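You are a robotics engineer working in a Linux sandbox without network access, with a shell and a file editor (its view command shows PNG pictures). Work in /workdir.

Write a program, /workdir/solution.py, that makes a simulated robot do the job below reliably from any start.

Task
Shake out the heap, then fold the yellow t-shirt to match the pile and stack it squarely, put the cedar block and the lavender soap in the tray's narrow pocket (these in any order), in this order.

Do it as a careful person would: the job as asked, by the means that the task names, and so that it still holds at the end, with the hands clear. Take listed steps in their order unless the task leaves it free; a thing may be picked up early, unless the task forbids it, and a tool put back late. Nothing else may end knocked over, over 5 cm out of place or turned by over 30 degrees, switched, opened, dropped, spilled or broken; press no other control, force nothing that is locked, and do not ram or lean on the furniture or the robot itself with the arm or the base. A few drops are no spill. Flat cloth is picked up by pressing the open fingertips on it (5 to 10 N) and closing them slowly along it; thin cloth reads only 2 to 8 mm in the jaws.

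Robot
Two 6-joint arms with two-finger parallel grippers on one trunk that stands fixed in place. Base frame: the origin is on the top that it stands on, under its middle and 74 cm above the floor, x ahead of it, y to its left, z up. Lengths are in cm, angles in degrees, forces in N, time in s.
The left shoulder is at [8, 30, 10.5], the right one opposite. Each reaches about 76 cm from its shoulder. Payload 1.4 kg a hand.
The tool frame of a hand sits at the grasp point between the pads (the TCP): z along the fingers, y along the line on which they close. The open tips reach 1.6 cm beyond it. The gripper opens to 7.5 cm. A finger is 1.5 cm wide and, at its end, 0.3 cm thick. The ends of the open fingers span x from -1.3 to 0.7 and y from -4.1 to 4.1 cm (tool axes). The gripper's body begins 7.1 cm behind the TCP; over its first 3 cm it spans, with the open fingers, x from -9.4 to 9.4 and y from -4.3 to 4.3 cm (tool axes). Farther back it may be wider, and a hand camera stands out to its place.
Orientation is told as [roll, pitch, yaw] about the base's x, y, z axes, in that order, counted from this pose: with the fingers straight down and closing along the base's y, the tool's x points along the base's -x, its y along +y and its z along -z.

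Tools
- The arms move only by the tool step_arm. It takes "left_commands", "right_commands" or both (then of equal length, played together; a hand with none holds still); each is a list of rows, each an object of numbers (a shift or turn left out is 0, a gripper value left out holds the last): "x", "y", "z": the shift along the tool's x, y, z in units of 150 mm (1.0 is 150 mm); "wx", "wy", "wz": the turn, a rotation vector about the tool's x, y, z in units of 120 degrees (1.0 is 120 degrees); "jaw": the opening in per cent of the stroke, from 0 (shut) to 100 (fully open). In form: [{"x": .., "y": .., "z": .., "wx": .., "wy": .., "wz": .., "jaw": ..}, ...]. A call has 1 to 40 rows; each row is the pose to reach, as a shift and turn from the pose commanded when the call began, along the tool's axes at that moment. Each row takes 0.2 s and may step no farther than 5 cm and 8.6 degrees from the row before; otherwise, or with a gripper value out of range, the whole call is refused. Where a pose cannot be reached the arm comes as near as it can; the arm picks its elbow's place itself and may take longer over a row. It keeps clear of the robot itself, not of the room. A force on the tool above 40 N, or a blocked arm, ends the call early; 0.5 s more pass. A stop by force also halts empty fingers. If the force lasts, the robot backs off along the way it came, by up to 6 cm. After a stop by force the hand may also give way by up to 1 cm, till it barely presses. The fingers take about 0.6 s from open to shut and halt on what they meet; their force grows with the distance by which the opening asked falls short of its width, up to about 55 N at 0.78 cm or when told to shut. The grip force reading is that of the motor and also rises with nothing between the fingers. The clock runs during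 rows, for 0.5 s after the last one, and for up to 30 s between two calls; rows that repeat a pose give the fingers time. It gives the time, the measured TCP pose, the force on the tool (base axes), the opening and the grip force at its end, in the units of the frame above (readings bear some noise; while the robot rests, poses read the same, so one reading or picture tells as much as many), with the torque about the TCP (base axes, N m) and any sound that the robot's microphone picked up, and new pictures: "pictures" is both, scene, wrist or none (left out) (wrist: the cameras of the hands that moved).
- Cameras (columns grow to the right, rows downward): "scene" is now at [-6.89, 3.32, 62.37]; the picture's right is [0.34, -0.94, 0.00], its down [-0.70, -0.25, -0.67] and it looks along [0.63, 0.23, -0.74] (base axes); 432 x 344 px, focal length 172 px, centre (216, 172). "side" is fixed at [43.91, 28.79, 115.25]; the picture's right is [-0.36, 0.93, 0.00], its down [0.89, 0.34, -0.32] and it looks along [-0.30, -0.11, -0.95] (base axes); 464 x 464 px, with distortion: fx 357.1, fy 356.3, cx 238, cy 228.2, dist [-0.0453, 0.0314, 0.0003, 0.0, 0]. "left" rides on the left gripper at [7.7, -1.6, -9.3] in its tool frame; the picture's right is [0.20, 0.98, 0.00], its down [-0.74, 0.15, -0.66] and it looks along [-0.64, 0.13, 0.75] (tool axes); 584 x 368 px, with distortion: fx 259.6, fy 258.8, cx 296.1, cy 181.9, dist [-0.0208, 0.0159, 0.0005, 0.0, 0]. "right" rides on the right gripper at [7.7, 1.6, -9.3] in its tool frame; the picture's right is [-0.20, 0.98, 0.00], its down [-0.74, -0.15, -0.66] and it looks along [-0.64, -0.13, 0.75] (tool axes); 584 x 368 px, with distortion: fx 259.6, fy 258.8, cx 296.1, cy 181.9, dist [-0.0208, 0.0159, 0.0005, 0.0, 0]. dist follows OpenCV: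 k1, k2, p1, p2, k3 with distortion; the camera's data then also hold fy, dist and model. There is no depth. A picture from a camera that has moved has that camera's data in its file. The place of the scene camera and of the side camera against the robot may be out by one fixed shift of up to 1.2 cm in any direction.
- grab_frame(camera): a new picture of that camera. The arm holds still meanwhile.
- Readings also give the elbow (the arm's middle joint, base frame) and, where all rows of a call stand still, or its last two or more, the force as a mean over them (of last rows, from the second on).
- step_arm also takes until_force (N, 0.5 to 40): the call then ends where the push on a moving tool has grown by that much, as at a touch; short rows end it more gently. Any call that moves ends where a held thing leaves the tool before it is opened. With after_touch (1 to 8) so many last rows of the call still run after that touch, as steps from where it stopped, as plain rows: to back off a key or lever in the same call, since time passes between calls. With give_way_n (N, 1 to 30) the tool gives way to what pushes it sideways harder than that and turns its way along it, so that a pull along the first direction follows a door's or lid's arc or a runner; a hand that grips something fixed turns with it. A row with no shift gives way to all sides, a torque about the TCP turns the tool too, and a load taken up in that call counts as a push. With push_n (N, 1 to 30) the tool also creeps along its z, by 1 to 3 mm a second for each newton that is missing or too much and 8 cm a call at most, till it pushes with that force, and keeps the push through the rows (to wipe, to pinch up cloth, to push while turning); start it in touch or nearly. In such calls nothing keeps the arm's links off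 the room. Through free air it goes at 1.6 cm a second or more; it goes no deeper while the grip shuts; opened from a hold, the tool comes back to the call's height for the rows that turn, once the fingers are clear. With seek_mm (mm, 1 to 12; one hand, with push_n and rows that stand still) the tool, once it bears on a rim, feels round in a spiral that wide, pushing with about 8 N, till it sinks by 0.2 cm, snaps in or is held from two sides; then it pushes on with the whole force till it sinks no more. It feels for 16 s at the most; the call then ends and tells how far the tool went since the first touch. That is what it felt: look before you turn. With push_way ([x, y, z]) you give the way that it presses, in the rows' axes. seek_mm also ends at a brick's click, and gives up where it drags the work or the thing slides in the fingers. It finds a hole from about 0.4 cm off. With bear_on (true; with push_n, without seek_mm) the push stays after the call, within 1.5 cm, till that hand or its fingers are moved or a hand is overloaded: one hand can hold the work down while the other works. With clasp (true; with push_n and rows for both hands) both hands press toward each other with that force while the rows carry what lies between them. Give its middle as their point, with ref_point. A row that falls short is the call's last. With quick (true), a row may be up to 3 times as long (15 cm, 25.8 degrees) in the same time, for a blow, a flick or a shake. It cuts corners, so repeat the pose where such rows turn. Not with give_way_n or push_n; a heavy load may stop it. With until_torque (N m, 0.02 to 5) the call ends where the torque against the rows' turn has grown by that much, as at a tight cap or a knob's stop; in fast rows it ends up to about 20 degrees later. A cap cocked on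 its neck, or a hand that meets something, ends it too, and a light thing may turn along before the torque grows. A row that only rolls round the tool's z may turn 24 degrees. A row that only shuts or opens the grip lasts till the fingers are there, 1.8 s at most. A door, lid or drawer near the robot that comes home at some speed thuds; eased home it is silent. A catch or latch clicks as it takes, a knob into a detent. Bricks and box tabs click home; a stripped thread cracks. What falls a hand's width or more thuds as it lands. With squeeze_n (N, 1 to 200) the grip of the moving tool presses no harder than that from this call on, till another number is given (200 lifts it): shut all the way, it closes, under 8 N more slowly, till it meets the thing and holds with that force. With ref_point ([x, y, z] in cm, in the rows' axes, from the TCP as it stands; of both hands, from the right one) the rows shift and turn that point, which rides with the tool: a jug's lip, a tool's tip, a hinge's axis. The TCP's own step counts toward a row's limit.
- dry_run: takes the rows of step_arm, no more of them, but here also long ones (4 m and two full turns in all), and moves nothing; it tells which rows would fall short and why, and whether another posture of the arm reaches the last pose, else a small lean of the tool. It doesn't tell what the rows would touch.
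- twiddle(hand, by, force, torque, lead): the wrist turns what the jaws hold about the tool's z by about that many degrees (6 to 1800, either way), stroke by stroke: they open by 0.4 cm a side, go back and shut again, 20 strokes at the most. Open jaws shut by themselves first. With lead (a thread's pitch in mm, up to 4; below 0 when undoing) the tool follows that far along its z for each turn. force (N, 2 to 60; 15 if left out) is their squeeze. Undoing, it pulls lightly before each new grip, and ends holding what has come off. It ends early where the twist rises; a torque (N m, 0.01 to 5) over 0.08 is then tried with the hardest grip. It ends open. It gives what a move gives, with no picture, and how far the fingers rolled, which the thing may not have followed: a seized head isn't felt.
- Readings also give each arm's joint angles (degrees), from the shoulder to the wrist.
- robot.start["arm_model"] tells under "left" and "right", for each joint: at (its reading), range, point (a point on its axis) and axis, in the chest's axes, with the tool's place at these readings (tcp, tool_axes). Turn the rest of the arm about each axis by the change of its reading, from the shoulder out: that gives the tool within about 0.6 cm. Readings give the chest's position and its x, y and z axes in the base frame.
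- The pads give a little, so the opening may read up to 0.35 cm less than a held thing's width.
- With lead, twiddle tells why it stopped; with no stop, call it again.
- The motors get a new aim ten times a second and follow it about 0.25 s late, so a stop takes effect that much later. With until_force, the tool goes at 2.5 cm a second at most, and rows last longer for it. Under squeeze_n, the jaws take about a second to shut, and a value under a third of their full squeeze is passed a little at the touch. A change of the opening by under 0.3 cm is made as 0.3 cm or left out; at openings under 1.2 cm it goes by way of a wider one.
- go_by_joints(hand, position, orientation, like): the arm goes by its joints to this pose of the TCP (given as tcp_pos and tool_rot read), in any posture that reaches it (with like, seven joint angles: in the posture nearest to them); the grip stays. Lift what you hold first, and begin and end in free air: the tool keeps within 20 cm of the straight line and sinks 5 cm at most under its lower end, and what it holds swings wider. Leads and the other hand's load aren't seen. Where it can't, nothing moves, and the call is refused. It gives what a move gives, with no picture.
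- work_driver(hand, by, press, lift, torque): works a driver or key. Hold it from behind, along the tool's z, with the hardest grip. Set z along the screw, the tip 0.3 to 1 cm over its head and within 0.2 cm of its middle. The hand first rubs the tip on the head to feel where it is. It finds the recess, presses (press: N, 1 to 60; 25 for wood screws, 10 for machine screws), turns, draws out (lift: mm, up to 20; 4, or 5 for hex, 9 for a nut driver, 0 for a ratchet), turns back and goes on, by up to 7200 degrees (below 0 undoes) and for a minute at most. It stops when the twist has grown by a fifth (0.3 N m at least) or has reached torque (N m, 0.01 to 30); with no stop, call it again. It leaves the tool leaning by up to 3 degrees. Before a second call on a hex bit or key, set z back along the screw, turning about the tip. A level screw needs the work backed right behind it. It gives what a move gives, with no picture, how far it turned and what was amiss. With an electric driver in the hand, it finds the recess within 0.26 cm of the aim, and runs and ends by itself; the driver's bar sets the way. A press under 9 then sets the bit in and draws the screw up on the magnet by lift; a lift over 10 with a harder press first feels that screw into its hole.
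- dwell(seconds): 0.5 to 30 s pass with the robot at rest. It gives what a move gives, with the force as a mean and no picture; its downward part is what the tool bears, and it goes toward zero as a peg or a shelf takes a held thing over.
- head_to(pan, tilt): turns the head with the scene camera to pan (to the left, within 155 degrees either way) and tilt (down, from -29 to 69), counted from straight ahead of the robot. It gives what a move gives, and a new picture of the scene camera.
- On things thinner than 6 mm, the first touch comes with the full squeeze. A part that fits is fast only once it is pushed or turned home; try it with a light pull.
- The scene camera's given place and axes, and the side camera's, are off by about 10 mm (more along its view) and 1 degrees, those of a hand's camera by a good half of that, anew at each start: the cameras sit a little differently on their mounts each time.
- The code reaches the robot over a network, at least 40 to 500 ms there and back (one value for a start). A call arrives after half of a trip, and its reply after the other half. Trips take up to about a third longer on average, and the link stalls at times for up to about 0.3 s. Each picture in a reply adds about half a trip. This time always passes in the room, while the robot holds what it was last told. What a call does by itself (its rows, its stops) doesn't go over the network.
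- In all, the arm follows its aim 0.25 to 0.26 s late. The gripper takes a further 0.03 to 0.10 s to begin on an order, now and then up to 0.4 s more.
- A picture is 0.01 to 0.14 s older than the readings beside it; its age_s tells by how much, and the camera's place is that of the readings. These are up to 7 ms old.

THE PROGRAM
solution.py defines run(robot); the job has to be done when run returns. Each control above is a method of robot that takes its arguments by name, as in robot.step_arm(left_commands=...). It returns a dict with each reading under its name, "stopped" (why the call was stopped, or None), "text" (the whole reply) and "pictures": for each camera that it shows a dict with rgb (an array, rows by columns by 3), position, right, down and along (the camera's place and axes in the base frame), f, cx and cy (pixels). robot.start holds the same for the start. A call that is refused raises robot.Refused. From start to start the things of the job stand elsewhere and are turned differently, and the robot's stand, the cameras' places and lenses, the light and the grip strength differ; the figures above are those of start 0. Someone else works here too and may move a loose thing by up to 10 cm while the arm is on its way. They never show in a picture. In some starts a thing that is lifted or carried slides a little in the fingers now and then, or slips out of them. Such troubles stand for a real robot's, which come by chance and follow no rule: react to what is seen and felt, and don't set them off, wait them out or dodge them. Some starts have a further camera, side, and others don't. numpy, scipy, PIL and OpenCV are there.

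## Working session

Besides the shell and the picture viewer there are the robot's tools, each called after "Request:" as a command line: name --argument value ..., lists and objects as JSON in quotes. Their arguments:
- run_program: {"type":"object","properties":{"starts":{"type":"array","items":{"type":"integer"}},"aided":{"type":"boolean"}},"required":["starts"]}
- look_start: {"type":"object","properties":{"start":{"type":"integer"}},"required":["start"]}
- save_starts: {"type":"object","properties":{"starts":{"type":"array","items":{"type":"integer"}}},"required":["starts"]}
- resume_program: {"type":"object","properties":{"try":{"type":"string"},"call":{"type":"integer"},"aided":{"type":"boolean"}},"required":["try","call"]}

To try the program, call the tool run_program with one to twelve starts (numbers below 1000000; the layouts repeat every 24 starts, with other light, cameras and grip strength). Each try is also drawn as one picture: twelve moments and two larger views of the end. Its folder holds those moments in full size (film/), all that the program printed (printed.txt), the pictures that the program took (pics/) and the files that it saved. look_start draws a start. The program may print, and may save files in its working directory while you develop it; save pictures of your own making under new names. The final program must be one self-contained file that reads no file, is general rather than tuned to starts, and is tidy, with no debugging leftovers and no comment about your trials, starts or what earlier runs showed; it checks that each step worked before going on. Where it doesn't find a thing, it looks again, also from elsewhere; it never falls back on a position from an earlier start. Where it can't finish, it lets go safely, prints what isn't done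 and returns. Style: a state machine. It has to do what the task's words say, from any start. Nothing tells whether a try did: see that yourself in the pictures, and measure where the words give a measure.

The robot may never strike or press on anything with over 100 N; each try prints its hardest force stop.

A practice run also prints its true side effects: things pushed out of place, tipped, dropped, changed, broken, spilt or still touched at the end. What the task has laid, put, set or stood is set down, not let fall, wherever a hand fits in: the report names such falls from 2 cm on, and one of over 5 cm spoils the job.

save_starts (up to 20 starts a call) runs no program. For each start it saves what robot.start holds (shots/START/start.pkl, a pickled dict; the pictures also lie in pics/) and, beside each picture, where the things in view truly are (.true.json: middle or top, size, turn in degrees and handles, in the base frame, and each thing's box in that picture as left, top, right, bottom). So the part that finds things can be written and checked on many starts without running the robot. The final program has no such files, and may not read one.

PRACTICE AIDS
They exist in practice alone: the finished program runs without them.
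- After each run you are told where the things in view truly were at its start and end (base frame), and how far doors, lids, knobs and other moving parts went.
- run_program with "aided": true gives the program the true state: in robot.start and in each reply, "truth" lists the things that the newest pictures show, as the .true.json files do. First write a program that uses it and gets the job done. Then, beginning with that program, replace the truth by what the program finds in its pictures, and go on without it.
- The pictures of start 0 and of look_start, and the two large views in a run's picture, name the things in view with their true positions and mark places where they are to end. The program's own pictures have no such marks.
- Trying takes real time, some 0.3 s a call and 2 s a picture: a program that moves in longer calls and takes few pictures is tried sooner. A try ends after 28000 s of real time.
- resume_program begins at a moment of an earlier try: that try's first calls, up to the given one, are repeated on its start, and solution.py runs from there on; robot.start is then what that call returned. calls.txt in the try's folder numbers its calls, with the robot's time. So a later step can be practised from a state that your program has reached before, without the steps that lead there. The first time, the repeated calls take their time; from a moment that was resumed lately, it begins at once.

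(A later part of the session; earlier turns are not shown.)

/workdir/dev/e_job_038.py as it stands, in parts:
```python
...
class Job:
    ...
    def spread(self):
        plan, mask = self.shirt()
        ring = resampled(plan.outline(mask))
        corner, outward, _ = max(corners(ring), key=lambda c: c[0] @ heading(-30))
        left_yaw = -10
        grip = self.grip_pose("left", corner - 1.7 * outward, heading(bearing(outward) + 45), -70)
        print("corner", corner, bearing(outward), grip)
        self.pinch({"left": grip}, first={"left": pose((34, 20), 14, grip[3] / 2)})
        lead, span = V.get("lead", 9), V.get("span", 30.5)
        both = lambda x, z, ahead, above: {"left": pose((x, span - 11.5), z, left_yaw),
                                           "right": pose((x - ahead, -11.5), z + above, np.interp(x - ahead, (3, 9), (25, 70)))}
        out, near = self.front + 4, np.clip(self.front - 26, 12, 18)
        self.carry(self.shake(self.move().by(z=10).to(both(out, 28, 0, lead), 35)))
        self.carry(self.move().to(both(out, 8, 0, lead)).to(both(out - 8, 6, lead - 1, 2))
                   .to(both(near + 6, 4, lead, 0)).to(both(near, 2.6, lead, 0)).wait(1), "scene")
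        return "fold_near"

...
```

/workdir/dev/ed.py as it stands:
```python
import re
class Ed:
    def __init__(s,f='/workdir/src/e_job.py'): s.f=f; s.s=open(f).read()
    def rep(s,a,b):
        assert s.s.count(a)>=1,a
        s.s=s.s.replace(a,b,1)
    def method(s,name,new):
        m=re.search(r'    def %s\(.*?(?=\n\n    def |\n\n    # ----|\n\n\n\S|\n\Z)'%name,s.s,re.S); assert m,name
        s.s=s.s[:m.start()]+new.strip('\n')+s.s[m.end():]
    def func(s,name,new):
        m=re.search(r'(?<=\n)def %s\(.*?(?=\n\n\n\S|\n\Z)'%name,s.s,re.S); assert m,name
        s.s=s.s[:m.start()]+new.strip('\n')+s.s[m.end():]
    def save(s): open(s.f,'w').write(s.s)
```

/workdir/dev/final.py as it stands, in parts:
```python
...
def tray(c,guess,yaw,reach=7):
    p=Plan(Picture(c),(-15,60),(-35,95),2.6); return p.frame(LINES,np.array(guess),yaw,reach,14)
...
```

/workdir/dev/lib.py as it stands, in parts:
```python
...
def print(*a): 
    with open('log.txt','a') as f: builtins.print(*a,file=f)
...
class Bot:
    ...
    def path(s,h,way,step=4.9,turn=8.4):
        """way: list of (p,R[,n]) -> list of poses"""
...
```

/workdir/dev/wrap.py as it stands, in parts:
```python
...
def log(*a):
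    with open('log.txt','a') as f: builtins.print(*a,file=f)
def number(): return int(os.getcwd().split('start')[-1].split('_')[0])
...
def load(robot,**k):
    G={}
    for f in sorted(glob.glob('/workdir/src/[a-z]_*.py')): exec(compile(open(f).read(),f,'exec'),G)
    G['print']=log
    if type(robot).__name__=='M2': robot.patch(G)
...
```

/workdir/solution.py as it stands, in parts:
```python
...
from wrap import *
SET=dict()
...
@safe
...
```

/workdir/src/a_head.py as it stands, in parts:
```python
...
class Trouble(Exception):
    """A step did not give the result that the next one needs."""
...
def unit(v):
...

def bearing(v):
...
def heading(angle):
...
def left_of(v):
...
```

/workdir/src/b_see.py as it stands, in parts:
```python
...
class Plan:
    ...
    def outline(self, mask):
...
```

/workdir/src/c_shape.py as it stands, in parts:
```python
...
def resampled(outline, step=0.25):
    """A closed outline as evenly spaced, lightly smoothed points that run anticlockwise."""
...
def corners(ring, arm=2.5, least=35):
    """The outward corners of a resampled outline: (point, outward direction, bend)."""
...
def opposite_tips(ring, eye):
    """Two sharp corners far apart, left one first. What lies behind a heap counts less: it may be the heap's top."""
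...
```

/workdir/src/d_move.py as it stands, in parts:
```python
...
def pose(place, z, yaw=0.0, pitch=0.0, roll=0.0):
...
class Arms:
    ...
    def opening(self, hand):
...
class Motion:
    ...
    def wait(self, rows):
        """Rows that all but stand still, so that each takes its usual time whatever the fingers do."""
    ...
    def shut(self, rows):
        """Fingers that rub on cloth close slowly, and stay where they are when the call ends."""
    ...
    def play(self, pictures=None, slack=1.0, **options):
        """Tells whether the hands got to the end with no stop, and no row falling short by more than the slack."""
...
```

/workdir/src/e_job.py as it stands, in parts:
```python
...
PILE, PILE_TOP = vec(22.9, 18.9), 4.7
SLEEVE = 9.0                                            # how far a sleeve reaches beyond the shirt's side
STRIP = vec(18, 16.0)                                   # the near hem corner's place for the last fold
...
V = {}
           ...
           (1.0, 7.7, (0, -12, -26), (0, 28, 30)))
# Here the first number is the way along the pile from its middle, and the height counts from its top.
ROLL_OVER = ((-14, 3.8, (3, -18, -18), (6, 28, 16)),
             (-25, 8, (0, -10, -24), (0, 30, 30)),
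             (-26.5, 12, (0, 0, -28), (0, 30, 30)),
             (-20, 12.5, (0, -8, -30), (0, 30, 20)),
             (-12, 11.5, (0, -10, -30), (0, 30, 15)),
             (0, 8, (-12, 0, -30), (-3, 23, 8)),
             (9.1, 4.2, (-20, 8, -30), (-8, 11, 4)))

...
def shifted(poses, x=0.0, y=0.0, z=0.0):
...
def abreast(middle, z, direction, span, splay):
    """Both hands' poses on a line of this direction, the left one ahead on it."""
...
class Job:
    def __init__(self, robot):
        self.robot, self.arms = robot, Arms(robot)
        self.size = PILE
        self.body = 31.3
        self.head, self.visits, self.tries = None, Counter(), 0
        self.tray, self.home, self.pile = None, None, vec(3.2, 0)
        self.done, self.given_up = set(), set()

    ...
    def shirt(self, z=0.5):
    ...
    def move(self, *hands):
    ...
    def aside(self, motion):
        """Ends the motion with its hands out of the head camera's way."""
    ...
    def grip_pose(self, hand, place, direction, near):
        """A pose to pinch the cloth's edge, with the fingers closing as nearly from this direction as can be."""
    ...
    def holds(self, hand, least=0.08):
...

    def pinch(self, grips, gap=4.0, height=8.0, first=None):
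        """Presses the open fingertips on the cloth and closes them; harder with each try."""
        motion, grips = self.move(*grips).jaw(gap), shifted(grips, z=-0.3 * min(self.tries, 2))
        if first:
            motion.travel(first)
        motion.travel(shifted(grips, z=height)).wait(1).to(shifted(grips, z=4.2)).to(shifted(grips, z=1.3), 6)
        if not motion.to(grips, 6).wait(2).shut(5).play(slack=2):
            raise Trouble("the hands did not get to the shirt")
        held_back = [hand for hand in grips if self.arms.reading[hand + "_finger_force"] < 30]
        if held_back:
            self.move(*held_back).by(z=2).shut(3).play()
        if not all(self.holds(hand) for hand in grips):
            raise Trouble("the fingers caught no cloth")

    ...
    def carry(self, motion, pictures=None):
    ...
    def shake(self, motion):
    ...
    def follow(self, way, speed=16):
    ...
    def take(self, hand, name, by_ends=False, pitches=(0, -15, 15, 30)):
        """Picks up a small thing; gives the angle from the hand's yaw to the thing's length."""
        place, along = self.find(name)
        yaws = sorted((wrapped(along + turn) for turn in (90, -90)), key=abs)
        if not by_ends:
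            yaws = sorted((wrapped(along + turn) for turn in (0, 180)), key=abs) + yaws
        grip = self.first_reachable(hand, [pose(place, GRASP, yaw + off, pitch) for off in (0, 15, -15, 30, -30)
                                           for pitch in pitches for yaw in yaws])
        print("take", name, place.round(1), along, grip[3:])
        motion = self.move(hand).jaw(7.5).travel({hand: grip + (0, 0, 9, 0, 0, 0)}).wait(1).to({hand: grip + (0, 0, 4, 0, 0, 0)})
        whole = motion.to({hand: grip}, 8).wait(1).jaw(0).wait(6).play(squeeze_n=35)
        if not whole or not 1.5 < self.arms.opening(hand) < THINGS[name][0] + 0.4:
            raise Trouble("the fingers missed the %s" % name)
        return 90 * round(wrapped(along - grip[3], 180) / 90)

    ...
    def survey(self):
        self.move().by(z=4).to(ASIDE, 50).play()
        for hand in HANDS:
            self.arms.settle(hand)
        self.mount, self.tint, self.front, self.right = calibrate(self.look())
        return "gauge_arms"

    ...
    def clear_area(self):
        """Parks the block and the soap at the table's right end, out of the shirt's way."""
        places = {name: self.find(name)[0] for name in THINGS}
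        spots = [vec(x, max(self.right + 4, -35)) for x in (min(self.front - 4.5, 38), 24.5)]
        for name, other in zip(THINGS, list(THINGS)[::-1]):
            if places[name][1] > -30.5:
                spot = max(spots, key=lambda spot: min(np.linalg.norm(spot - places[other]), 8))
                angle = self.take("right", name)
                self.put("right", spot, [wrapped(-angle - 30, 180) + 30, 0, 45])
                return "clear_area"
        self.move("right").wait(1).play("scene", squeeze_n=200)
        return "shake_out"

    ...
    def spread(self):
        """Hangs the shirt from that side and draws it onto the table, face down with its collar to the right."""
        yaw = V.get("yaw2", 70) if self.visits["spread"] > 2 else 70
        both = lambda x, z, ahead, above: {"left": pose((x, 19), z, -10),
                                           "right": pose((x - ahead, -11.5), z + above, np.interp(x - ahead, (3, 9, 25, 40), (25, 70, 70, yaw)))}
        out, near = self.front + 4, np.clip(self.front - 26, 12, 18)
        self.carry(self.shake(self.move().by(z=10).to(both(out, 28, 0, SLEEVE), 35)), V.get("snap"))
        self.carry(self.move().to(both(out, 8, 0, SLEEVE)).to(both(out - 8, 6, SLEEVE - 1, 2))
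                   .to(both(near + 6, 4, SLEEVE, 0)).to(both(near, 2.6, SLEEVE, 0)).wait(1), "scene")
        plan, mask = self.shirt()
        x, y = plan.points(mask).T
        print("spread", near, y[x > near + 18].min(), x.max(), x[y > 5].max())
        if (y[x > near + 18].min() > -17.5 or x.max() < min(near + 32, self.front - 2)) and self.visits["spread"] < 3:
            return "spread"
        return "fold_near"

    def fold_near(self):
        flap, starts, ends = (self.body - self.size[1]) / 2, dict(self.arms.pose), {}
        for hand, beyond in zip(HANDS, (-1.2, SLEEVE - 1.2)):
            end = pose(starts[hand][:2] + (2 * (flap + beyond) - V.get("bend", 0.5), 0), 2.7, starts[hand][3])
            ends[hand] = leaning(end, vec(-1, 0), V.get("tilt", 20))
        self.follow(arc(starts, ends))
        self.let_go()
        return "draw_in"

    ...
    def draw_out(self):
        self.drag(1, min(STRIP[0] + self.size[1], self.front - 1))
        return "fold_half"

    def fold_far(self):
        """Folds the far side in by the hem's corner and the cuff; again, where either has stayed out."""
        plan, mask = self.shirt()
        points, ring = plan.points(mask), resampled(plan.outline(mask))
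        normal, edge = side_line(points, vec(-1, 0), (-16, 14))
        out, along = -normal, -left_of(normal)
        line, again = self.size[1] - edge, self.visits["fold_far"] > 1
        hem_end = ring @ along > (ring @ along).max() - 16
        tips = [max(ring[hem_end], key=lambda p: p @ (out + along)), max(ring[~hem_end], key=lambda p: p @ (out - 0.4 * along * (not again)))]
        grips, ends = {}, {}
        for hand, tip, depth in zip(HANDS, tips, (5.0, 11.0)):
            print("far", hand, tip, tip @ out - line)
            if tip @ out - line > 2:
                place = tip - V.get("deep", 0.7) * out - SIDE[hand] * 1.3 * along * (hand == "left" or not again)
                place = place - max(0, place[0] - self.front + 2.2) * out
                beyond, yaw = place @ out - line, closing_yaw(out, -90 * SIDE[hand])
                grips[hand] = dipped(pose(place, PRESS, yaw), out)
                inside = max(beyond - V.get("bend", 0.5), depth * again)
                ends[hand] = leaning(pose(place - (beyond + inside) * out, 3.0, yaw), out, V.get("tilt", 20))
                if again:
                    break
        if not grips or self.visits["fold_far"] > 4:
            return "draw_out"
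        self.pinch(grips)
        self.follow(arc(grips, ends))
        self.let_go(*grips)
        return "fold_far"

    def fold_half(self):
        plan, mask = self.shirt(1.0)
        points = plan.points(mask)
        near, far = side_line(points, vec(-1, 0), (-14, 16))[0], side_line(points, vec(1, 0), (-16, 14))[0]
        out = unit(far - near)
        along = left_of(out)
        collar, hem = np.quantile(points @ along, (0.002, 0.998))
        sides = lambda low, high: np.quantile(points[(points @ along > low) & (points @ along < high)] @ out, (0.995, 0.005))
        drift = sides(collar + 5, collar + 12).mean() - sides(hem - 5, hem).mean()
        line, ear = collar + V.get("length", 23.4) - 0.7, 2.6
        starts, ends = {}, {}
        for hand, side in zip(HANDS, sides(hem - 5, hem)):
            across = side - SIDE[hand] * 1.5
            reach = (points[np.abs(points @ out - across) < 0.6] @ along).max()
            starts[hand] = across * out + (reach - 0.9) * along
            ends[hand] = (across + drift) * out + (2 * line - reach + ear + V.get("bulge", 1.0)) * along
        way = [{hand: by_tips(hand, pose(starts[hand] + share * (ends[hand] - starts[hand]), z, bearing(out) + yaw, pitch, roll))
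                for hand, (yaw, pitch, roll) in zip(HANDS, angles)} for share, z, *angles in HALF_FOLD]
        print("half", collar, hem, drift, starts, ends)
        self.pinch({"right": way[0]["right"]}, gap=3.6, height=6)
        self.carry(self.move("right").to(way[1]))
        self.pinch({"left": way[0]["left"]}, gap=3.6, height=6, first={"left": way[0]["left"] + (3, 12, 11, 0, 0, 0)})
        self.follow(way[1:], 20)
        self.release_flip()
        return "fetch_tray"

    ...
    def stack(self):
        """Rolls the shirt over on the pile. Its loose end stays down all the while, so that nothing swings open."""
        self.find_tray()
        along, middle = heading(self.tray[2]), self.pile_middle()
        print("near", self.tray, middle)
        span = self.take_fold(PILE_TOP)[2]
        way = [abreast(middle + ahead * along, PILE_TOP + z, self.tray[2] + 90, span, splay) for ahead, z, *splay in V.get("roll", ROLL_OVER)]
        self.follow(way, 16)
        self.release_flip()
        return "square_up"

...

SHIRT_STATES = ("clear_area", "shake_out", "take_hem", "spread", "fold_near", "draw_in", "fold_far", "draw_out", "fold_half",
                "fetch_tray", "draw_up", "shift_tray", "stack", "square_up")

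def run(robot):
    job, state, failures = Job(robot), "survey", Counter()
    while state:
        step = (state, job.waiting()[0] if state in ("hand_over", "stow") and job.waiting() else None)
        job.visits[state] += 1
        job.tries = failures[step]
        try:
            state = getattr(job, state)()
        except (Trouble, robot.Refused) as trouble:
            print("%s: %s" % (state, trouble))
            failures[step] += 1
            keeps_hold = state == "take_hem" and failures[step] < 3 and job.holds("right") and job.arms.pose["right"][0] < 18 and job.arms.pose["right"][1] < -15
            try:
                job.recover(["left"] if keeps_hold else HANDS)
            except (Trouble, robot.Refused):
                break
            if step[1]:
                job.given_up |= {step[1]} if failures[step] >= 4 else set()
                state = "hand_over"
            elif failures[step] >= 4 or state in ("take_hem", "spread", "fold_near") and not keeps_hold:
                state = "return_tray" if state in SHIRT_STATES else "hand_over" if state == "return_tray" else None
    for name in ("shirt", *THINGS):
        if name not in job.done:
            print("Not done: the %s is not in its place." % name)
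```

```bash
cd /workdir; sed -n 385,410p src/e_job.py; cat dev/gapcheck.py; cat dev/mock2.py; cat dev/errs.sh dev/lg.sh; cat dev/final.py dev/states.py dev/plans.py
```

```text
            if places[name][1] > -30.5:
                spot = max(spots, key=lambda spot: min(np.linalg.norm(spot - places[other]), 8))
                angle = self.take("right", name)
                self.put("right", spot, [wrapped(-angle - 30, 180) + 30, 0, 45])
                return "clear_area"
        self.move("right").wait(1).play("scene", squeeze_n=200)
        return "shake_out"

    def shake_out(self):
        """Lifts the heap by the tips of both sleeves, shakes it and draws it onto the table, face up."""
        plan, mask = self.shirt()
        (left, left_out, _), (right, right_out, _) = opposite_tips(resampled(plan.outline(mask)), plan.eye)
        across = unit(left - right)
        left_out, right_out = unit(left_out + across), heading(bearing(right_out - across) + 25)
        place = right - (V.get("inset", 0.9) + 0.3 * self.tries) * right_out
        self.pinch({"right": self.grip_pose("right", place, right_out, 20)}, V.get("gap", 3.8), 11)
        self.carry(self.move("right").by(*-6 * across, z=3))
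        self.pinch({"left": self.grip_pose("left", left - 1.3 * left_out, left_out, -20)}, 3.8, 11)
        both = lambda x, z, span: {hand: pose((x, 5 + SIDE[hand] * span / 2), z, -SIDE[hand] * 30) for hand in HANDS}
        low = np.interp(self.front, (37, 47, 52), (23, 18.5, 16))
        ends = {"left": pose((18.5, 25), low, 30), "right": pose((15.5, -17), low, -15, 28, 18)}
        self.carry(self.shake(self.move().by(z=10).to(both(self.front + 2, 36, 44), 35)), V.get("snap"))
        self.carry(self.move().to(both(self.front + 1, low + 3, 43)).to(ends).to(shifted(ends, z=11 - low), 15))
        self.aside(self.move("left").to({"left": pose((20, 25), 6, 30)}).jaw(4).wait(4).by(z=8))
        return "take_hem"

exec(open('/workdir/dev/bulk.py').read())
_step=Arms.step
def step(self, rows, **o):
    n=len(next(iter(rows.values())))
    B=[bulk(h,*(map(np.array,zip(*[r[:2] for r in rows[h]])) if h in rows else (np.tile(self.aim[h][0],(n,1)),np.tile(self.aim[h][1],(n,1,1))))) for h in HANDS]
    g=room(*B); own=np.minimum(*[np.minimum(room(b[:,14:],b[:,:7]),room(b,POLE)) for b in B])
    if g.min()<3 or own.min()<0.5: print('   gap %.1f row %d own %.1f row %d of %d'%(g.min(),g.argmin(),own.min(),own.argmin(),n))
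    return _step(self,rows,**o)
Arms.step=step
"""Mock with drawn pictures: python3 mock2.py START  (checks logic, row limits, reach)"""
import sys; sys.path.insert(0,'/workdir/dev')
from mock import *
import cv2, cam
def shape(state,front):
    hx=min(front-5,37)
    if state=='take_hem': return [(hx,20.6),(hx,-10.6),(hx-18,-10.6),(hx-18,-17),(hx-24,-15),(hx-24,24),(hx-18,26),(hx-18,20.6)]
    if state=='spread': return [(x,y-5) for x,y in shape('fold_near',front)]
    if state=='fold_near': return [(15,23.5),(15,-3),(9,-6),(9,-13),(15,-16),(26,-19),(36,-19),(46,-16),(54,-13),(52,-6),(46.3,-3),(46.3,23.5)]
    if state=='draw_in': return [(21,23.5),(21,-17),(26,-19),(36,-19),(46,-16),(54,-13),(52,-6),(46.3,-3),(46.3,23.5)]
    g=float(np.clip(front-36,11.5,17)); dy=float(os.environ.get('DY',0))-3.5; a=min(18,front-19.9)+float(os.environ.get('DX',0))
    if state=='fold_far': return [(g,20+dy),(g,-20+dy),(g+5,-22+dy),(g+15,-22+dy),(g+25,-19+dy),(g+34,-12+dy),(g+29,-4+dy),(g+25.3,-4.5+dy),(g+25.3,20+dy)]
    strip=lambda g,h:[(g,h+dy),(g,-20+dy),(g+4,-22+dy),(g+15,-22+dy),(g+19,-20+dy),(g+19,h+dy)]
    if state=='draw_out': return strip(g,20)
    if state=='fold_half': return strip(a,20)
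    if state in('fetch_tray','draw_up'): return strip(a,-1)
    if state in('stack','square_up'): return strip(a+1.5,-1)
class M2(Mock):
    def __init__(s,i):
        Mock.__init__(s,i); s.pic=cam.load('/workdir/runs/009_start13/pics/003_scene.png')
    def patch(s,G):
        J=G['Job']; Box=G['Box']; view=J.view; T={t['name']:t for t in s.start['truth']}
        tray=[t for n,t in T.items() if n=='drawer tray'][0]; s.tray=np.r_[tray.get('centre',tray.get('top'))[:2],2.]; s.things={'block':np.array([30,-20.]),'soap':np.array([20,-22.])}
        def v(job,*a,**k):
            fr=sys._getframe(1);names=[]
            while fr:
                if fr.f_locals.get('self') is job: names.append(fr.f_code.co_name)
                fr=fr.f_back
            poly=shape('draw_out' if names[-1]=='fold_far' and job.visits['fold_far']>1 else names[-1],job.front); job.look()
            if poly:
                P=G['Picture'](s.pic,job.mount); im=s.pic['rgb'].copy()
                col=im[tuple(P.pixels([20,-12,0])[::-1].astype(int))].astype(float)
                cv2.fillPoly(im,[P.pixels([(10,40,0),(52,40,0),(52,-40,0),(10,-40,0)]).astype(np.int32)],col.tolist())
                cv2.fillPoly(im,[(P.pixels(np.c_[poly,np.full(len(poly),.5)])*8).astype(np.int32)],np.clip(col*np.exp([.29,0,-.57])*1.2,0,255).tolist(),shift=3)
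                job.arms.reading=dict(job.arms.reading,pictures={'scene':dict(s.pic,rgb=im)})
            return view(job,*a,**k)
        J.view=v
        if os.environ.get('FRONT'):
            cal=G['calibrate']; G['calibrate']=lambda d:(lambda r:(r[0],r[1],float(os.environ['FRONT']),r[3]))(cal(d))
        J.find_pile=lambda job,*a,**k: np.array([3.4,0])
        def ft(job):
            far=job.tray is None or job.tray[1]>35
            job.far_view(2.6) if far else job.look()
            job.tray=s.tray.copy()
        J.find_tray=ft
        slide=J.slide_tray
        def sl(job,places): slide(job,places); s.tray=np.array(places[-1],float)
        J.slide_tray=sl
        J.find=lambda job,name:(s.things[name],20)
        put=J.put
        def pt(job,hand,place,yaws): put(job,hand,place,yaws); s.things[s.held]=np.array(place,float)
        J.put=pt
        def small(plan,name,where): return [(0,sys._getframe(1).f_locals['spot'],20)]
        G['small_things']=small; G['plate_holes']=lambda *a:None
        take=J.take
        def tk(job,hand,name,*a,**k):
            s.held=name
            try: return take(job,hand,name,*a,**k)
            except G['Trouble'] as e:
                if 'missed' not in str(e): raise
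                return 90 if k.get('by_ends') else 0
        J.take=tk
        s.rec=[]; step=G['Arms'].step
        def st(arms,rows,**o):
            fr=sys._getframe(1);names=[]
            while fr:
                if type(fr.f_locals.get('self')) is J: names.append(fr.f_code.co_name)
                fr=fr.f_back
            for i in range(len(next(iter(rows.values())))): s.rec.append(('/'.join(names[::-1][:2]),[(rows[h][i] if h in rows else arms.aim[h])[:2] for h in G['HANDS']]))
            return step(arms,rows,**o)
        G['Arms'].step=st
        G['Plan'].greenest=lambda p,g=G['Plan'].greenest: g(p) if p.seen.any() else np.zeros(2)
    def reply(s,pics=()):
        s.st['stopped']=None
        r=Mock.reply(s,[p for p in pics if p!='scene'])
        if 'scene' in pics: r['pictures']['scene']=s.pic
        return r
    def grab_frame(s,camera): return {'pictures':s.reply([camera])['pictures'],'text':''}
    def step_arm(s,**k):
        r=Mock.step_arm(s,**k); r['left_finger_force']=r['right_finger_force']=50; return r
    def dry_run(s,**k): return {'text':'ok'}
if __name__=='__main__':
    i=int(sys.argv[1]);d=f'/tmp/mock_start{i}';os.makedirs(d,exist_ok=True);os.chdir(d)
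    if os.path.exists('log.txt'): os.remove('log.txt')
    m=M2(i);runpy.run_path(sys.argv[2] if len(sys.argv)>2 else '/workdir/solution.py')['run'](m);print('mock time',m.st['time_s'])
    if os.environ.get('REC'): pickle.dump(m.rec,open(os.environ['REC'],'wb'))
#!/bin/bash
# errs.sh RUN : troubles per start
for d in /workdir/runs/$1_start*; do echo "== ${d##*start}: $(grep -h '^[a-z_]*: \|STOP\|leant\|Trace\|Not done\|thud' $d/log.txt | sed 's/.*step \([a-z_\/]*\) .*STOP:stopped in row [0-9]* /\1 STOP/; s/(the readings.*//; s/; the commanded.*//' | cut -c1-110 | uniq -c | sed 's/^ *1 //; s/^ *//' | tr '\n' '|')"; done
#!/bin/bash
# lg.sh RUN START PATTERN [lines] : log from the first match on
grep -v "^   shirt\|\] head\|recover" /workdir/runs/$1_start$2/log.txt | sed -n "/$3/,\$p" | sed 's/ t=[0-9.]* real=[0-9]*//; s/array//g; s/np.float[0-9]*//g; s/size=None, //; s/\(\.[0-9]\)[0-9]*/\1/g; s/(the readings are from after the stop)//; s/; the commanded pose is now the measured one//; s/ hand out of reach, approached as far as the arm can: row [0-9]*//; s/the arm would meet //; s/  */ /g' | cut -c1-${W:-240} | head -${4:-12}
"""final.py RUN starts.. -> out/a.png : last side picture in the tray's frame, pile outline (from the first picture) in red"""
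import sys,glob,os,json
from cam import *
G={}
for f in sorted(glob.glob('/workdir/src/[a-d]_*.py')): exec(compile(open(f).read(),f,'exec'),G)
globals().update({k:v for k,v in G.items() if k not in('load','grid')})
LINES=(-17.2,-11.2,17.2),(-12.45,12.45)
def tray(c,guess,yaw,reach=7):
    p=Plan(Picture(c),(-15,60),(-35,95),2.6); return p.frame(LINES,np.array(guess),yaw,reach,14)
def local(c,t,z,S=10):
    a=np.arange(-20,20,1/S); b=np.arange(15,-15,-1/S); A,B=np.meshgrid(a,b)
    P=t.middle+A[...,None]*heading(t.yaw)+B[...,None]*heading(t.yaw+90)
    uv=project(c,np.dstack([P,0*A+z])).astype(np.float32)
    return cv2.remap(np.ascontiguousarray(c['rgb'][:,:,::-1]),uv[...,0],uv[...,1],cv2.INTER_CUBIC),A,B
L=[]
for s in sys.argv[2:]:
    d=f'/workdir/runs/{sys.argv[1]}_start{s}'; F=sorted(glob.glob(d+'/pics/*_side.png'))
    T=json.load(open(f'/workdir/shots/{int(s)%24}/pics/000_side.true.json'))['things']
    tr=[t for t in T if t['name']=='drawer tray'][0]; pl=max([t for t in T if t['name']=='folded t-shirt'],key=lambda t:t['centre'][2])
    yaw=wrapped(tr['yaw']-90,180); off=np.array(pl['centre'][:2])-tr['centre'][:2]; off=np.array([off@heading(yaw),off@heading(yaw+90)]); py=wrapped(pl['yaw']-tr['yaw'],180)
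    best=None
    for f in F[::-1][:int(os.environ.get('BACK',1))]:
        c=load(f)
        t=max([tray(c,tr['centre'][:2],yaw),tray(c,(28,-4),-88)],key=lambda t:t.contrast)
        if best is None or t.contrast>best[0].contrast: best=t,c
    t,c=best
    im,A,B=local(c,t,5.6); l=np.log(im.astype(float)+6); m=((l[...,1]-l[...,0]>0.45)&(l[...,2]-l[...,1]>0.03)&(l[...,2]-l[...,1]<0.5)).astype(np.uint8)
    m=cv2.morphologyEx(m,cv2.MORPH_OPEN,np.ones((5,5))); n,lab,st,_=cv2.connectedComponentsWithStats(m)
    txt=''
    if n>1:
        m=ndimage.binary_fill_holes(lab==1+st[1:,4].argmax()); P=np.c_[A[m],B[m]]-off; u=P@heading(py); v=P@heading(py+90)
        q=lambda x:np.quantile(x,(.003,.997))
        e=np.r_[q(u)-(-11.45,11.45),q(v)-(-9.45,9.45)]*(-1,1,-1,1)
        txt='collar%+.1f fold%+.1f R%+.1f L%+.1f %.1fx%.1f f%.2f'%(*e,np.ptp(q(u)),np.ptp(q(v)),m.sum()/100/np.ptp(q(u))/np.ptp(q(v)))
    box=np.array([off+a*11.45*heading(py)+b*9.45*heading(py+90) for a,b in((1,1),(1,-1),(-1,-1),(-1,1))])
    cv2.polylines(im,[np.int32(np.c_[(box[:,0]+20)*10,(15-box[:,1])*10])],True,(0,0,255),1)
    cv2.putText(im,s,(3,14),0,.5,(0,255,255),1); cv2.putText(im,txt,(3,294),0,.42,(0,0,0),3); cv2.putText(im,txt,(3,294),0,.42,(255,255,255),1); print(s,txt,'tray',t.middle.round(1),t.yaw,'was',tr['centre'][:2],yaw); L.append(im)
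cv2.imwrite('/workdir/out/a.png',grid(L,3))
"""states.py RUN state[:k],state.. starts... -> out/a.png ; side picture after the k-th (default last) scene picture of a state. env S (scale), X, Y (ranges), Z, T (transpose), N"""
import sys,glob,re,os
from cam import *
run,names=sys.argv[1],sys.argv[2].split(',');E=os.environ.get;S=float(E('S',4.6));X=eval(E('X','4,54'));Y=eval(E('Y','-30,28'))
def pics(s):
    d=glob.glob(f'/workdir/runs/{run}_start{s}')[0]; F=sorted(glob.glob(d+'/pics/*_side.png'))[1:]; out=[]; last=None
    for l in open(d+'/log.txt'):
        m=re.match(r'\[\d+\] \w+ (\S+)',l)
        if m: last=m[1]
        if l.startswith('   shirt') and len(out)<len(F): out.append((last,F[len(out)]))
    return out
rows=[]
for s in sys.argv[3:]:
    P=pics(s); row=[]
    for n in names:
        n,_,k=n.partition(':'); c=[f for st,f in P if st.split('/')[0]==n and 'far_view' not in st and not st.endswith('/look')]
        try: f=c[int(k or -1)]
        except IndexError: f=None
        a=ortho(load(f),xr=X,yr=Y,s=S,gridl=False,z=float(E('Z',0))) if f else np.zeros((10,10,3),np.uint8)
        if f: cv2.putText(a,f'{s} {n} {f.split("/")[-1][:3]}',(3,14),0,.45,(0,255,255),1)
        row.append(a)
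    rows.append(row)
L=sum(rows,[]) ; n=int(E('N',0)) or len(names)
cv2.imwrite('/workdir/out/a.png',grid(L,n))
"""plans.py state[:k] RUN_START... -> out/a.png : the program's own plan view with the shirt mask. env S,N,X,Y,Z"""
import sys,glob,re,os
from cam import load,grid
G={}
for f in sorted(glob.glob('/workdir/src/[a-e]_*.py')): exec(compile(open(f).read(),f,'exec'),G)
globals().update({k:v for k,v in G.items() if k not in('load','grid')})
E=os.environ.get
def scenes(rs):
    d='/workdir/runs/'+rs.replace('_','_start'); F=sorted(glob.glob(d+'/pics/*_side.png'))[1:]; out=[]; last=None
    S=sorted(glob.glob(d+'/pics/*_scene.png'))
    for l in open(d+'/log.txt'):
        m=re.match(r'\[\d+\] \w+ (\S+)',l)
        if m: last=m[1]
        if l.startswith('   shirt') and len(out)<len(F):
            n=int(F[len(out)].split('/')[-1][:3]); out.append((last,[s for s in S if int(s.split('/')[-1][:3])<=n][-1],l[9:]))
    return S,out
class Fake(Job):
    def __init__(s,rs):
        S,s.P=scenes(rs); s.mount,s.tint,s.front,s.right=calibrate(load(S[1])); s.tray=None; s.size=PILE; s.body=31.3; s.tries=0; s.pile=vec(3.2,0)
    def pick(s,n):
        n,_,k=n.partition(':'); c=[(f,l) for st,f,l in s.P if st.split('/')[0]==n and 'far_view' not in st and not st.endswith('/look')]
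        f,l=c[int(k or -1)]; s.pic=load(f); s.truth=l; return f
    def look(s,head=None): return s.pic
def draw(plan,mask=None,txt='',S=5,X=(0,58),Y=(-30,32),pts=()):
    im=np.uint8(np.clip(plan.rgb[:,:,::-1],0,255)).copy()
    if mask is not None: im[mask&~ndimage.binary_erosion(mask)]=(255,0,0)
    xs=np.arange(X[1],X[0],-1/S); ys=np.arange(Y[1],Y[0],-1/S); A,B=np.meshgrid(xs,ys,indexing='ij')
    im=cv2.remap(im,np.float32((B-plan.origin[1])/plan.cell),np.float32((A-plan.origin[0])/plan.cell),cv2.INTER_LINEAR)
    for p in pts: cv2.circle(im,(int((Y[1]-p[1])*S),int((X[1]-p[0])*S)),3,(0,0,255),-1)
    for i,t in enumerate(txt.split('\n')): cv2.putText(im,t,(3,14+14*i),0,.45,(0,255,255),1)
    return im
if __name__=='__main__':
    L=[]
    for rs in sys.argv[2:]:
        j=Fake(rs)
        for n in sys.argv[1].split(','):
            try: j.pick(n); plan,mask=j.shirt(float(E('Z',.5)))
            except (IndexError,Trouble): continue
            L.append(draw(plan,mask,rs+' '+n,float(E('S',4.2)),eval(E('X','0,58')),eval(E('Y','-30,32'))))
    cv2.imwrite('/workdir/out/a.png',grid(L,int(E('N',6))))
```

```bash
cd /workdir/dev; cp ../src/e_job.py e_job_040.py; cat > /tmp/e1.py <<'EOF'
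import sys; sys.path.insert(0,'/workdir/dev')
from ed import Ed
e=Ed()
e.method('shake_out','''
    def take_right_sleeve(self):
        """The tips of the sleeves are the heap's sharp corners. Pulling the right one out makes room for both hands."""
        plan, mask = self.shirt()
        (left, _, _), (right, outward, _) = opposite_tips(resampled(plan.outline(mask)), plan.eye)
        across = unit(left - right)
        outward = heading(bearing(outward - across) + 25)
        self.pinch({"right": self.grip_pose("right", right - (0.4 + 0.3 * self.tries) * outward, outward, 20)}, 3.2, 11, least=0.14)
        self.carry(self.move("right").by(*-6 * across, z=3).wait(1), "scene")
        self.tip = left - (1, 2)
        return "take_left_sleeve"

    def take_left_sleeve(self):
        plan, mask = self.shirt()
        found = corners(resampled(plan.outline(mask)))
        self.tip, outward, bend = min(found, key=lambda c: np.linalg.norm(c[0] - self.tip) - 0.04 * min(c[2], 90))
        outward = unit(outward + unit(self.tip - self.arms.pose["right"][:2]))
        print("tip", self.tip, bend, bearing(outward))
        grip = self.grip_pose("left", self.tip - (V.get("inset", 0.7) + 0.3 * self.tries) * outward, outward, -20)
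        self.pinch({"left": grip}, V.get("gap", 3.4), 11, least=0.14)
        return "shake_out"

    def shake_out(self):
        """Lifts the heap by both sleeves, shakes it and draws it onto the table, face up."""
        both = lambda x, z, span: {hand: pose((x, 5 + SIDE[hand] * span / 2), z, -SIDE[hand] * 30) for hand in HANDS}
        low = np.interp(self.front, (37, 47, 52), (23, 18.5, 16))
        ends = {"left": pose((18.5, 25), low, 30), "right": pose((15.5, -17), low, -15, 28, 18)}
        self.carry(self.shake(self.move().by(z=10).to(both(self.front + 2, 36, 44), 35)), V.get("snap"))
        self.carry(self.move().to(both(self.front + 1, low + 3, 43)).to(ends).to(shifted(ends, z=11 - low), 15))
        self.aside(self.move("left").to({"left": pose((20, 25), 6, 30)}).jaw(4).wait(4).by(z=8))
        return "take_hem"
''')
e.rep('''        return "shake_out"

    def take_right_sleeve''','''        return "take_right_sleeve"

    def take_right_sleeve''')
e.rep('def pinch(self, grips, gap=4.0, height=8.0, first=None):','def pinch(self, grips, gap=4.0, height=8.0, first=None, least=0.08):')
e.rep('''        if not motion.to(grips, 6).wait(2).shut(5).play(slack=2):
            raise Trouble("the hands did not get to the shirt")
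        held_back = [hand for hand in grips if self.arms.reading[hand + "_finger_force"] < 30]
        if held_back:
            self.move(*held_back).by(z=2).shut(3).play()
        if not all(self.holds(hand) for hand in grips):
            raise Trouble("the fingers caught no cloth")''','''        if not motion.to(grips, 6).wait(2).shut(5).play(slack=2) and any(self.arms.opening(hand) > gap - 1 for hand in grips):
            raise Trouble("the hands did not get to the shirt")
        held_back = [hand for hand in grips if self.arms.reading[hand + "_finger_force"] < 30]
        if held_back:
            self.move(*held_back).by(z=2).shut(3).play()
        if not all(self.holds(hand, least if self.tries < 2 else 0.08) for hand in grips):
            raise Trouble("the fingers caught too little cloth")''')
e.rep('''        print("spread", near, y[x > near + 18].min(), x.max(), x[y > 5].max())
        if (y[x > near + 18].min() > -17.5 or x.max() < min(near + 32, self.front - 2)) and self.visits["spread"] < 3:''',
'''        print("spread", near, np.ptp(y[x > near + 18]), y[x > near + 18].min(), x.max(), x[y > 5].max())
        if (np.ptp(y[x > near + 18]) < 35.5 or x.max() < min(near + 32, self.front - 2)) and self.visits["spread"] < 2:''')
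e.rep('yaw = V.get("yaw2", 70) if self.visits["spread"] > 2 else 70\n        both','both')
e.rep('np.interp(x - ahead, (3, 9, 25, 40), (25, 70, 70, yaw))','np.interp(x - ahead, (3, 9), (25, 70))')
# sizes
e.rep('''        self.size = PILE
        self.body = 31.3
''','')
e.rep('''SLEEVE = 9.0  ''','''PACKET, FLAP = vec(22.6, 18.2), 6.2                     # where the folds go: length, width, and the near side's flap
SLEEVE = 9.0  ''')
e.rep('flap, starts, ends = (self.body - self.size[1]) / 2, dict(self.arms.pose), {}','starts, ends = dict(self.arms.pose), {}')
e.rep('2 * (flap + beyond)','2 * (FLAP + beyond)')
e.rep('min(STRIP[0] + self.size[1], self.front - 1)','min(STRIP[0] + PILE[1], self.front - 1)')
e.rep('line, again = self.size[1] - edge','line, again = PACKET[1] - edge')
e.rep('V.get("length", 23.4)','PACKET[0]')
e.rep('''        for hand, side in zip(HANDS, sides(hem - 5, hem)):
            across = side - SIDE[hand] * 1.5
''','''        for hand in HANDS:
            across = sides(hem - 5, hem).mean() + SIDE[hand] * max(np.ptp(sides(hem - 5, hem)) / 2 - 1.5, 7.5)
''')
# roll bias
e.rep('''# Here the first number is the way along the pile from its middle, and the height counts from its top.
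ROLL_OVER = ((-14, 3.8, (3, -18, -18), (6, 28, 16)),
             (-25, 8, (0, -10, -24), (0, 30, 30)),
             (-26.5, 12, (0, 0, -28), (0, 30, 30)),
             (-20, 12.5, (0, -8, -30), (0, 30, 20)),
             (-12, 11.5, (0, -10, -30), (0, 30, 15)),
             (0, 8, (-12, 0, -30), (-3, 23, 8)),
             (9.1, 4.2, (-20, 8, -30), (-8, 11, 4)))''','''# Here the first numbers are the way along and across the pile from its middle, and the height counts from its top.
ROLL_OVER = ((-14, -0.7, 3.8, (3, -18, -18), (6, 28, 16)),
             (-25, -1.0, 8, (0, -10, -24), (0, 30, 30)),
             (-26.5, -1.0, 12, (0, 0, -28), (0, 30, 30)),
             (-20, -0.8, 12.5, (0, -8, -30), (0, 30, 20)),
             (-12, -0.6, 11.5, (0, -10, -30), (0, 30, 15)),
             (0, -0.4, 8, (-12, 0, -30), (-3, 23, 8)),
             (9.1, -0.4, 4.2, (-20, 8, -30), (-8, 11, 4)))''')
e.rep('''        way = [abreast(middle + ahead * along, PILE_TOP + z, self.tray[2] + 90, span, splay) for ahead, z, *splay in V.get("roll", ROLL_OVER)]
        self.follow(way, 16)''','''        self.follow([abreast(middle + ahead * along + across * left_of(along), PILE_TOP + z, self.tray[2] + 90, span, splay)
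                     for ahead, across, z, *splay in V.get("roll", ROLL_OVER)])''')
# small things
e.rep('''not 1.5 < self.arms.opening(hand) < THINGS[name][0] + 0.4:''','''not 1.5 < self.arms.opening(hand) < np.hypot(THINGS[name][0], 0 if by_ends else THINGS[name][1]) + 0.4:''')
e.rep('''for x in (min(self.front - 4.5, 38), 24.5)]''','''for x in (min(self.front - 4.5, 40), np.clip(self.front - 14.5, 24.5, 30))]''')
e.rep('''SHIRT_STATES = ("clear_area", "shake_out", "take_hem", "spread", "fold_near", "draw_in", "fold_far", "draw_out", "fold_half",
                "fetch_tray", "draw_up", "shift_tray", "stack", "square_up")''','''SHIRT_STATES = ("clear_area", "take_right_sleeve", "take_left_sleeve", "shake_out", "take_hem", "spread", "fold_near", "draw_in",
                "fold_far", "draw_out", "fold_half", "fetch_tray", "draw_up", "shift_tray", "stack", "square_up")
NEED_HOLD = ("take_left_sleeve", "shake_out", "take_hem", "spread", "fold_near")    # these begin with the shirt in hand''')
e.rep('''            keeps_hold = state == "take_hem" and failures[step] < 3 and job.holds("right") and job.arms.pose["right"][0] < 18 and job.arms.pose["right"][1] < -15
''','''            keeps_hold = state in ("take_left_sleeve", "take_hem") and failures[step] % 3 and job.holds("right", 0.05)
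''')
e.rep('''            elif failures[step] >= 4 or state in ("take_hem", "spread", "fold_near") and not keeps_hold:
                state = "return_tray" if state in SHIRT_STATES else "hand_over" if state == "return_tray" else None''','''            elif failures[step] >= 4 and not keeps_hold:
                state = "return_tray" if state in SHIRT_STATES else "hand_over" if state == "return_tray" else None
            elif state in NEED_HOLD and not keeps_hold:
                state = "take_right_sleeve"''')
e.save()
EOF
python3 /tmp/e1.py; grep -n "self.size\|self.body" ../src/*.py; sed -i 's/s.size=PILE; s.body=31.3; //' plans.py
sed -i "s/    if state=='take_hem': return/    if state in('take_right_sleeve','take_left_sleeve'): return [(30,12),(34,6),(36,0),(30,-8),(26,-3),(24,4)]\n    if state=='take_hem': return/" mock2.py
cat > stub_main.py <<'EOF'
import sys; sys.path.insert(0,'/workdir/dev')
from wrap import *
SET=dict()
A=dict(); B=dict(inset=1.2,gap=3.8)
VAR=[A,B]*6
@safe
def run(robot):
    G,R=load(robot); V=G['V']; V.update(VAR[number()//24%12]); log(V)
    for f in ('gapcheck',): exec(compile(open('/workdir/dev/%s.py'%f).read(),f,'exec'),G)
    init=G['Job'].__init__
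    def start(job,robot): init(job,robot); job.__dict__.update({k:G['np'].array(v) for k,v in SET.items()})
    G['Job'].__init__=start
    if V.get('stop'): setattr(G['Job'],V['stop'],lambda job:None)
    G['run'](R)
EOF
cp stub_main.py ../solution.py; cd ..; time python3 dev/mock2.py 0 /workdir/dev/stub_main.py; grep -c . /tmp/mock_start0/log.txt; grep "^[a-z_]*: \|gap\|Not done\|Trace\|Error" /tmp/mock_start0/log.txt
```

```text
mock time 297.1
167
   gap 44.4 row 10 own -0.9 row 8 of 16
   gap 44.4 row 0 own 0.1 row 0 of 10
   gap 25.0 row 4 own -1.6 row 4 of 6
   gap 25.0 row 7 own -1.6 row 1 of 13
   gap 5.0 row 0 own 0.4 row 4 of 7
real	0m5.329s
user	0m4.900s
sys	0m0.274s
```

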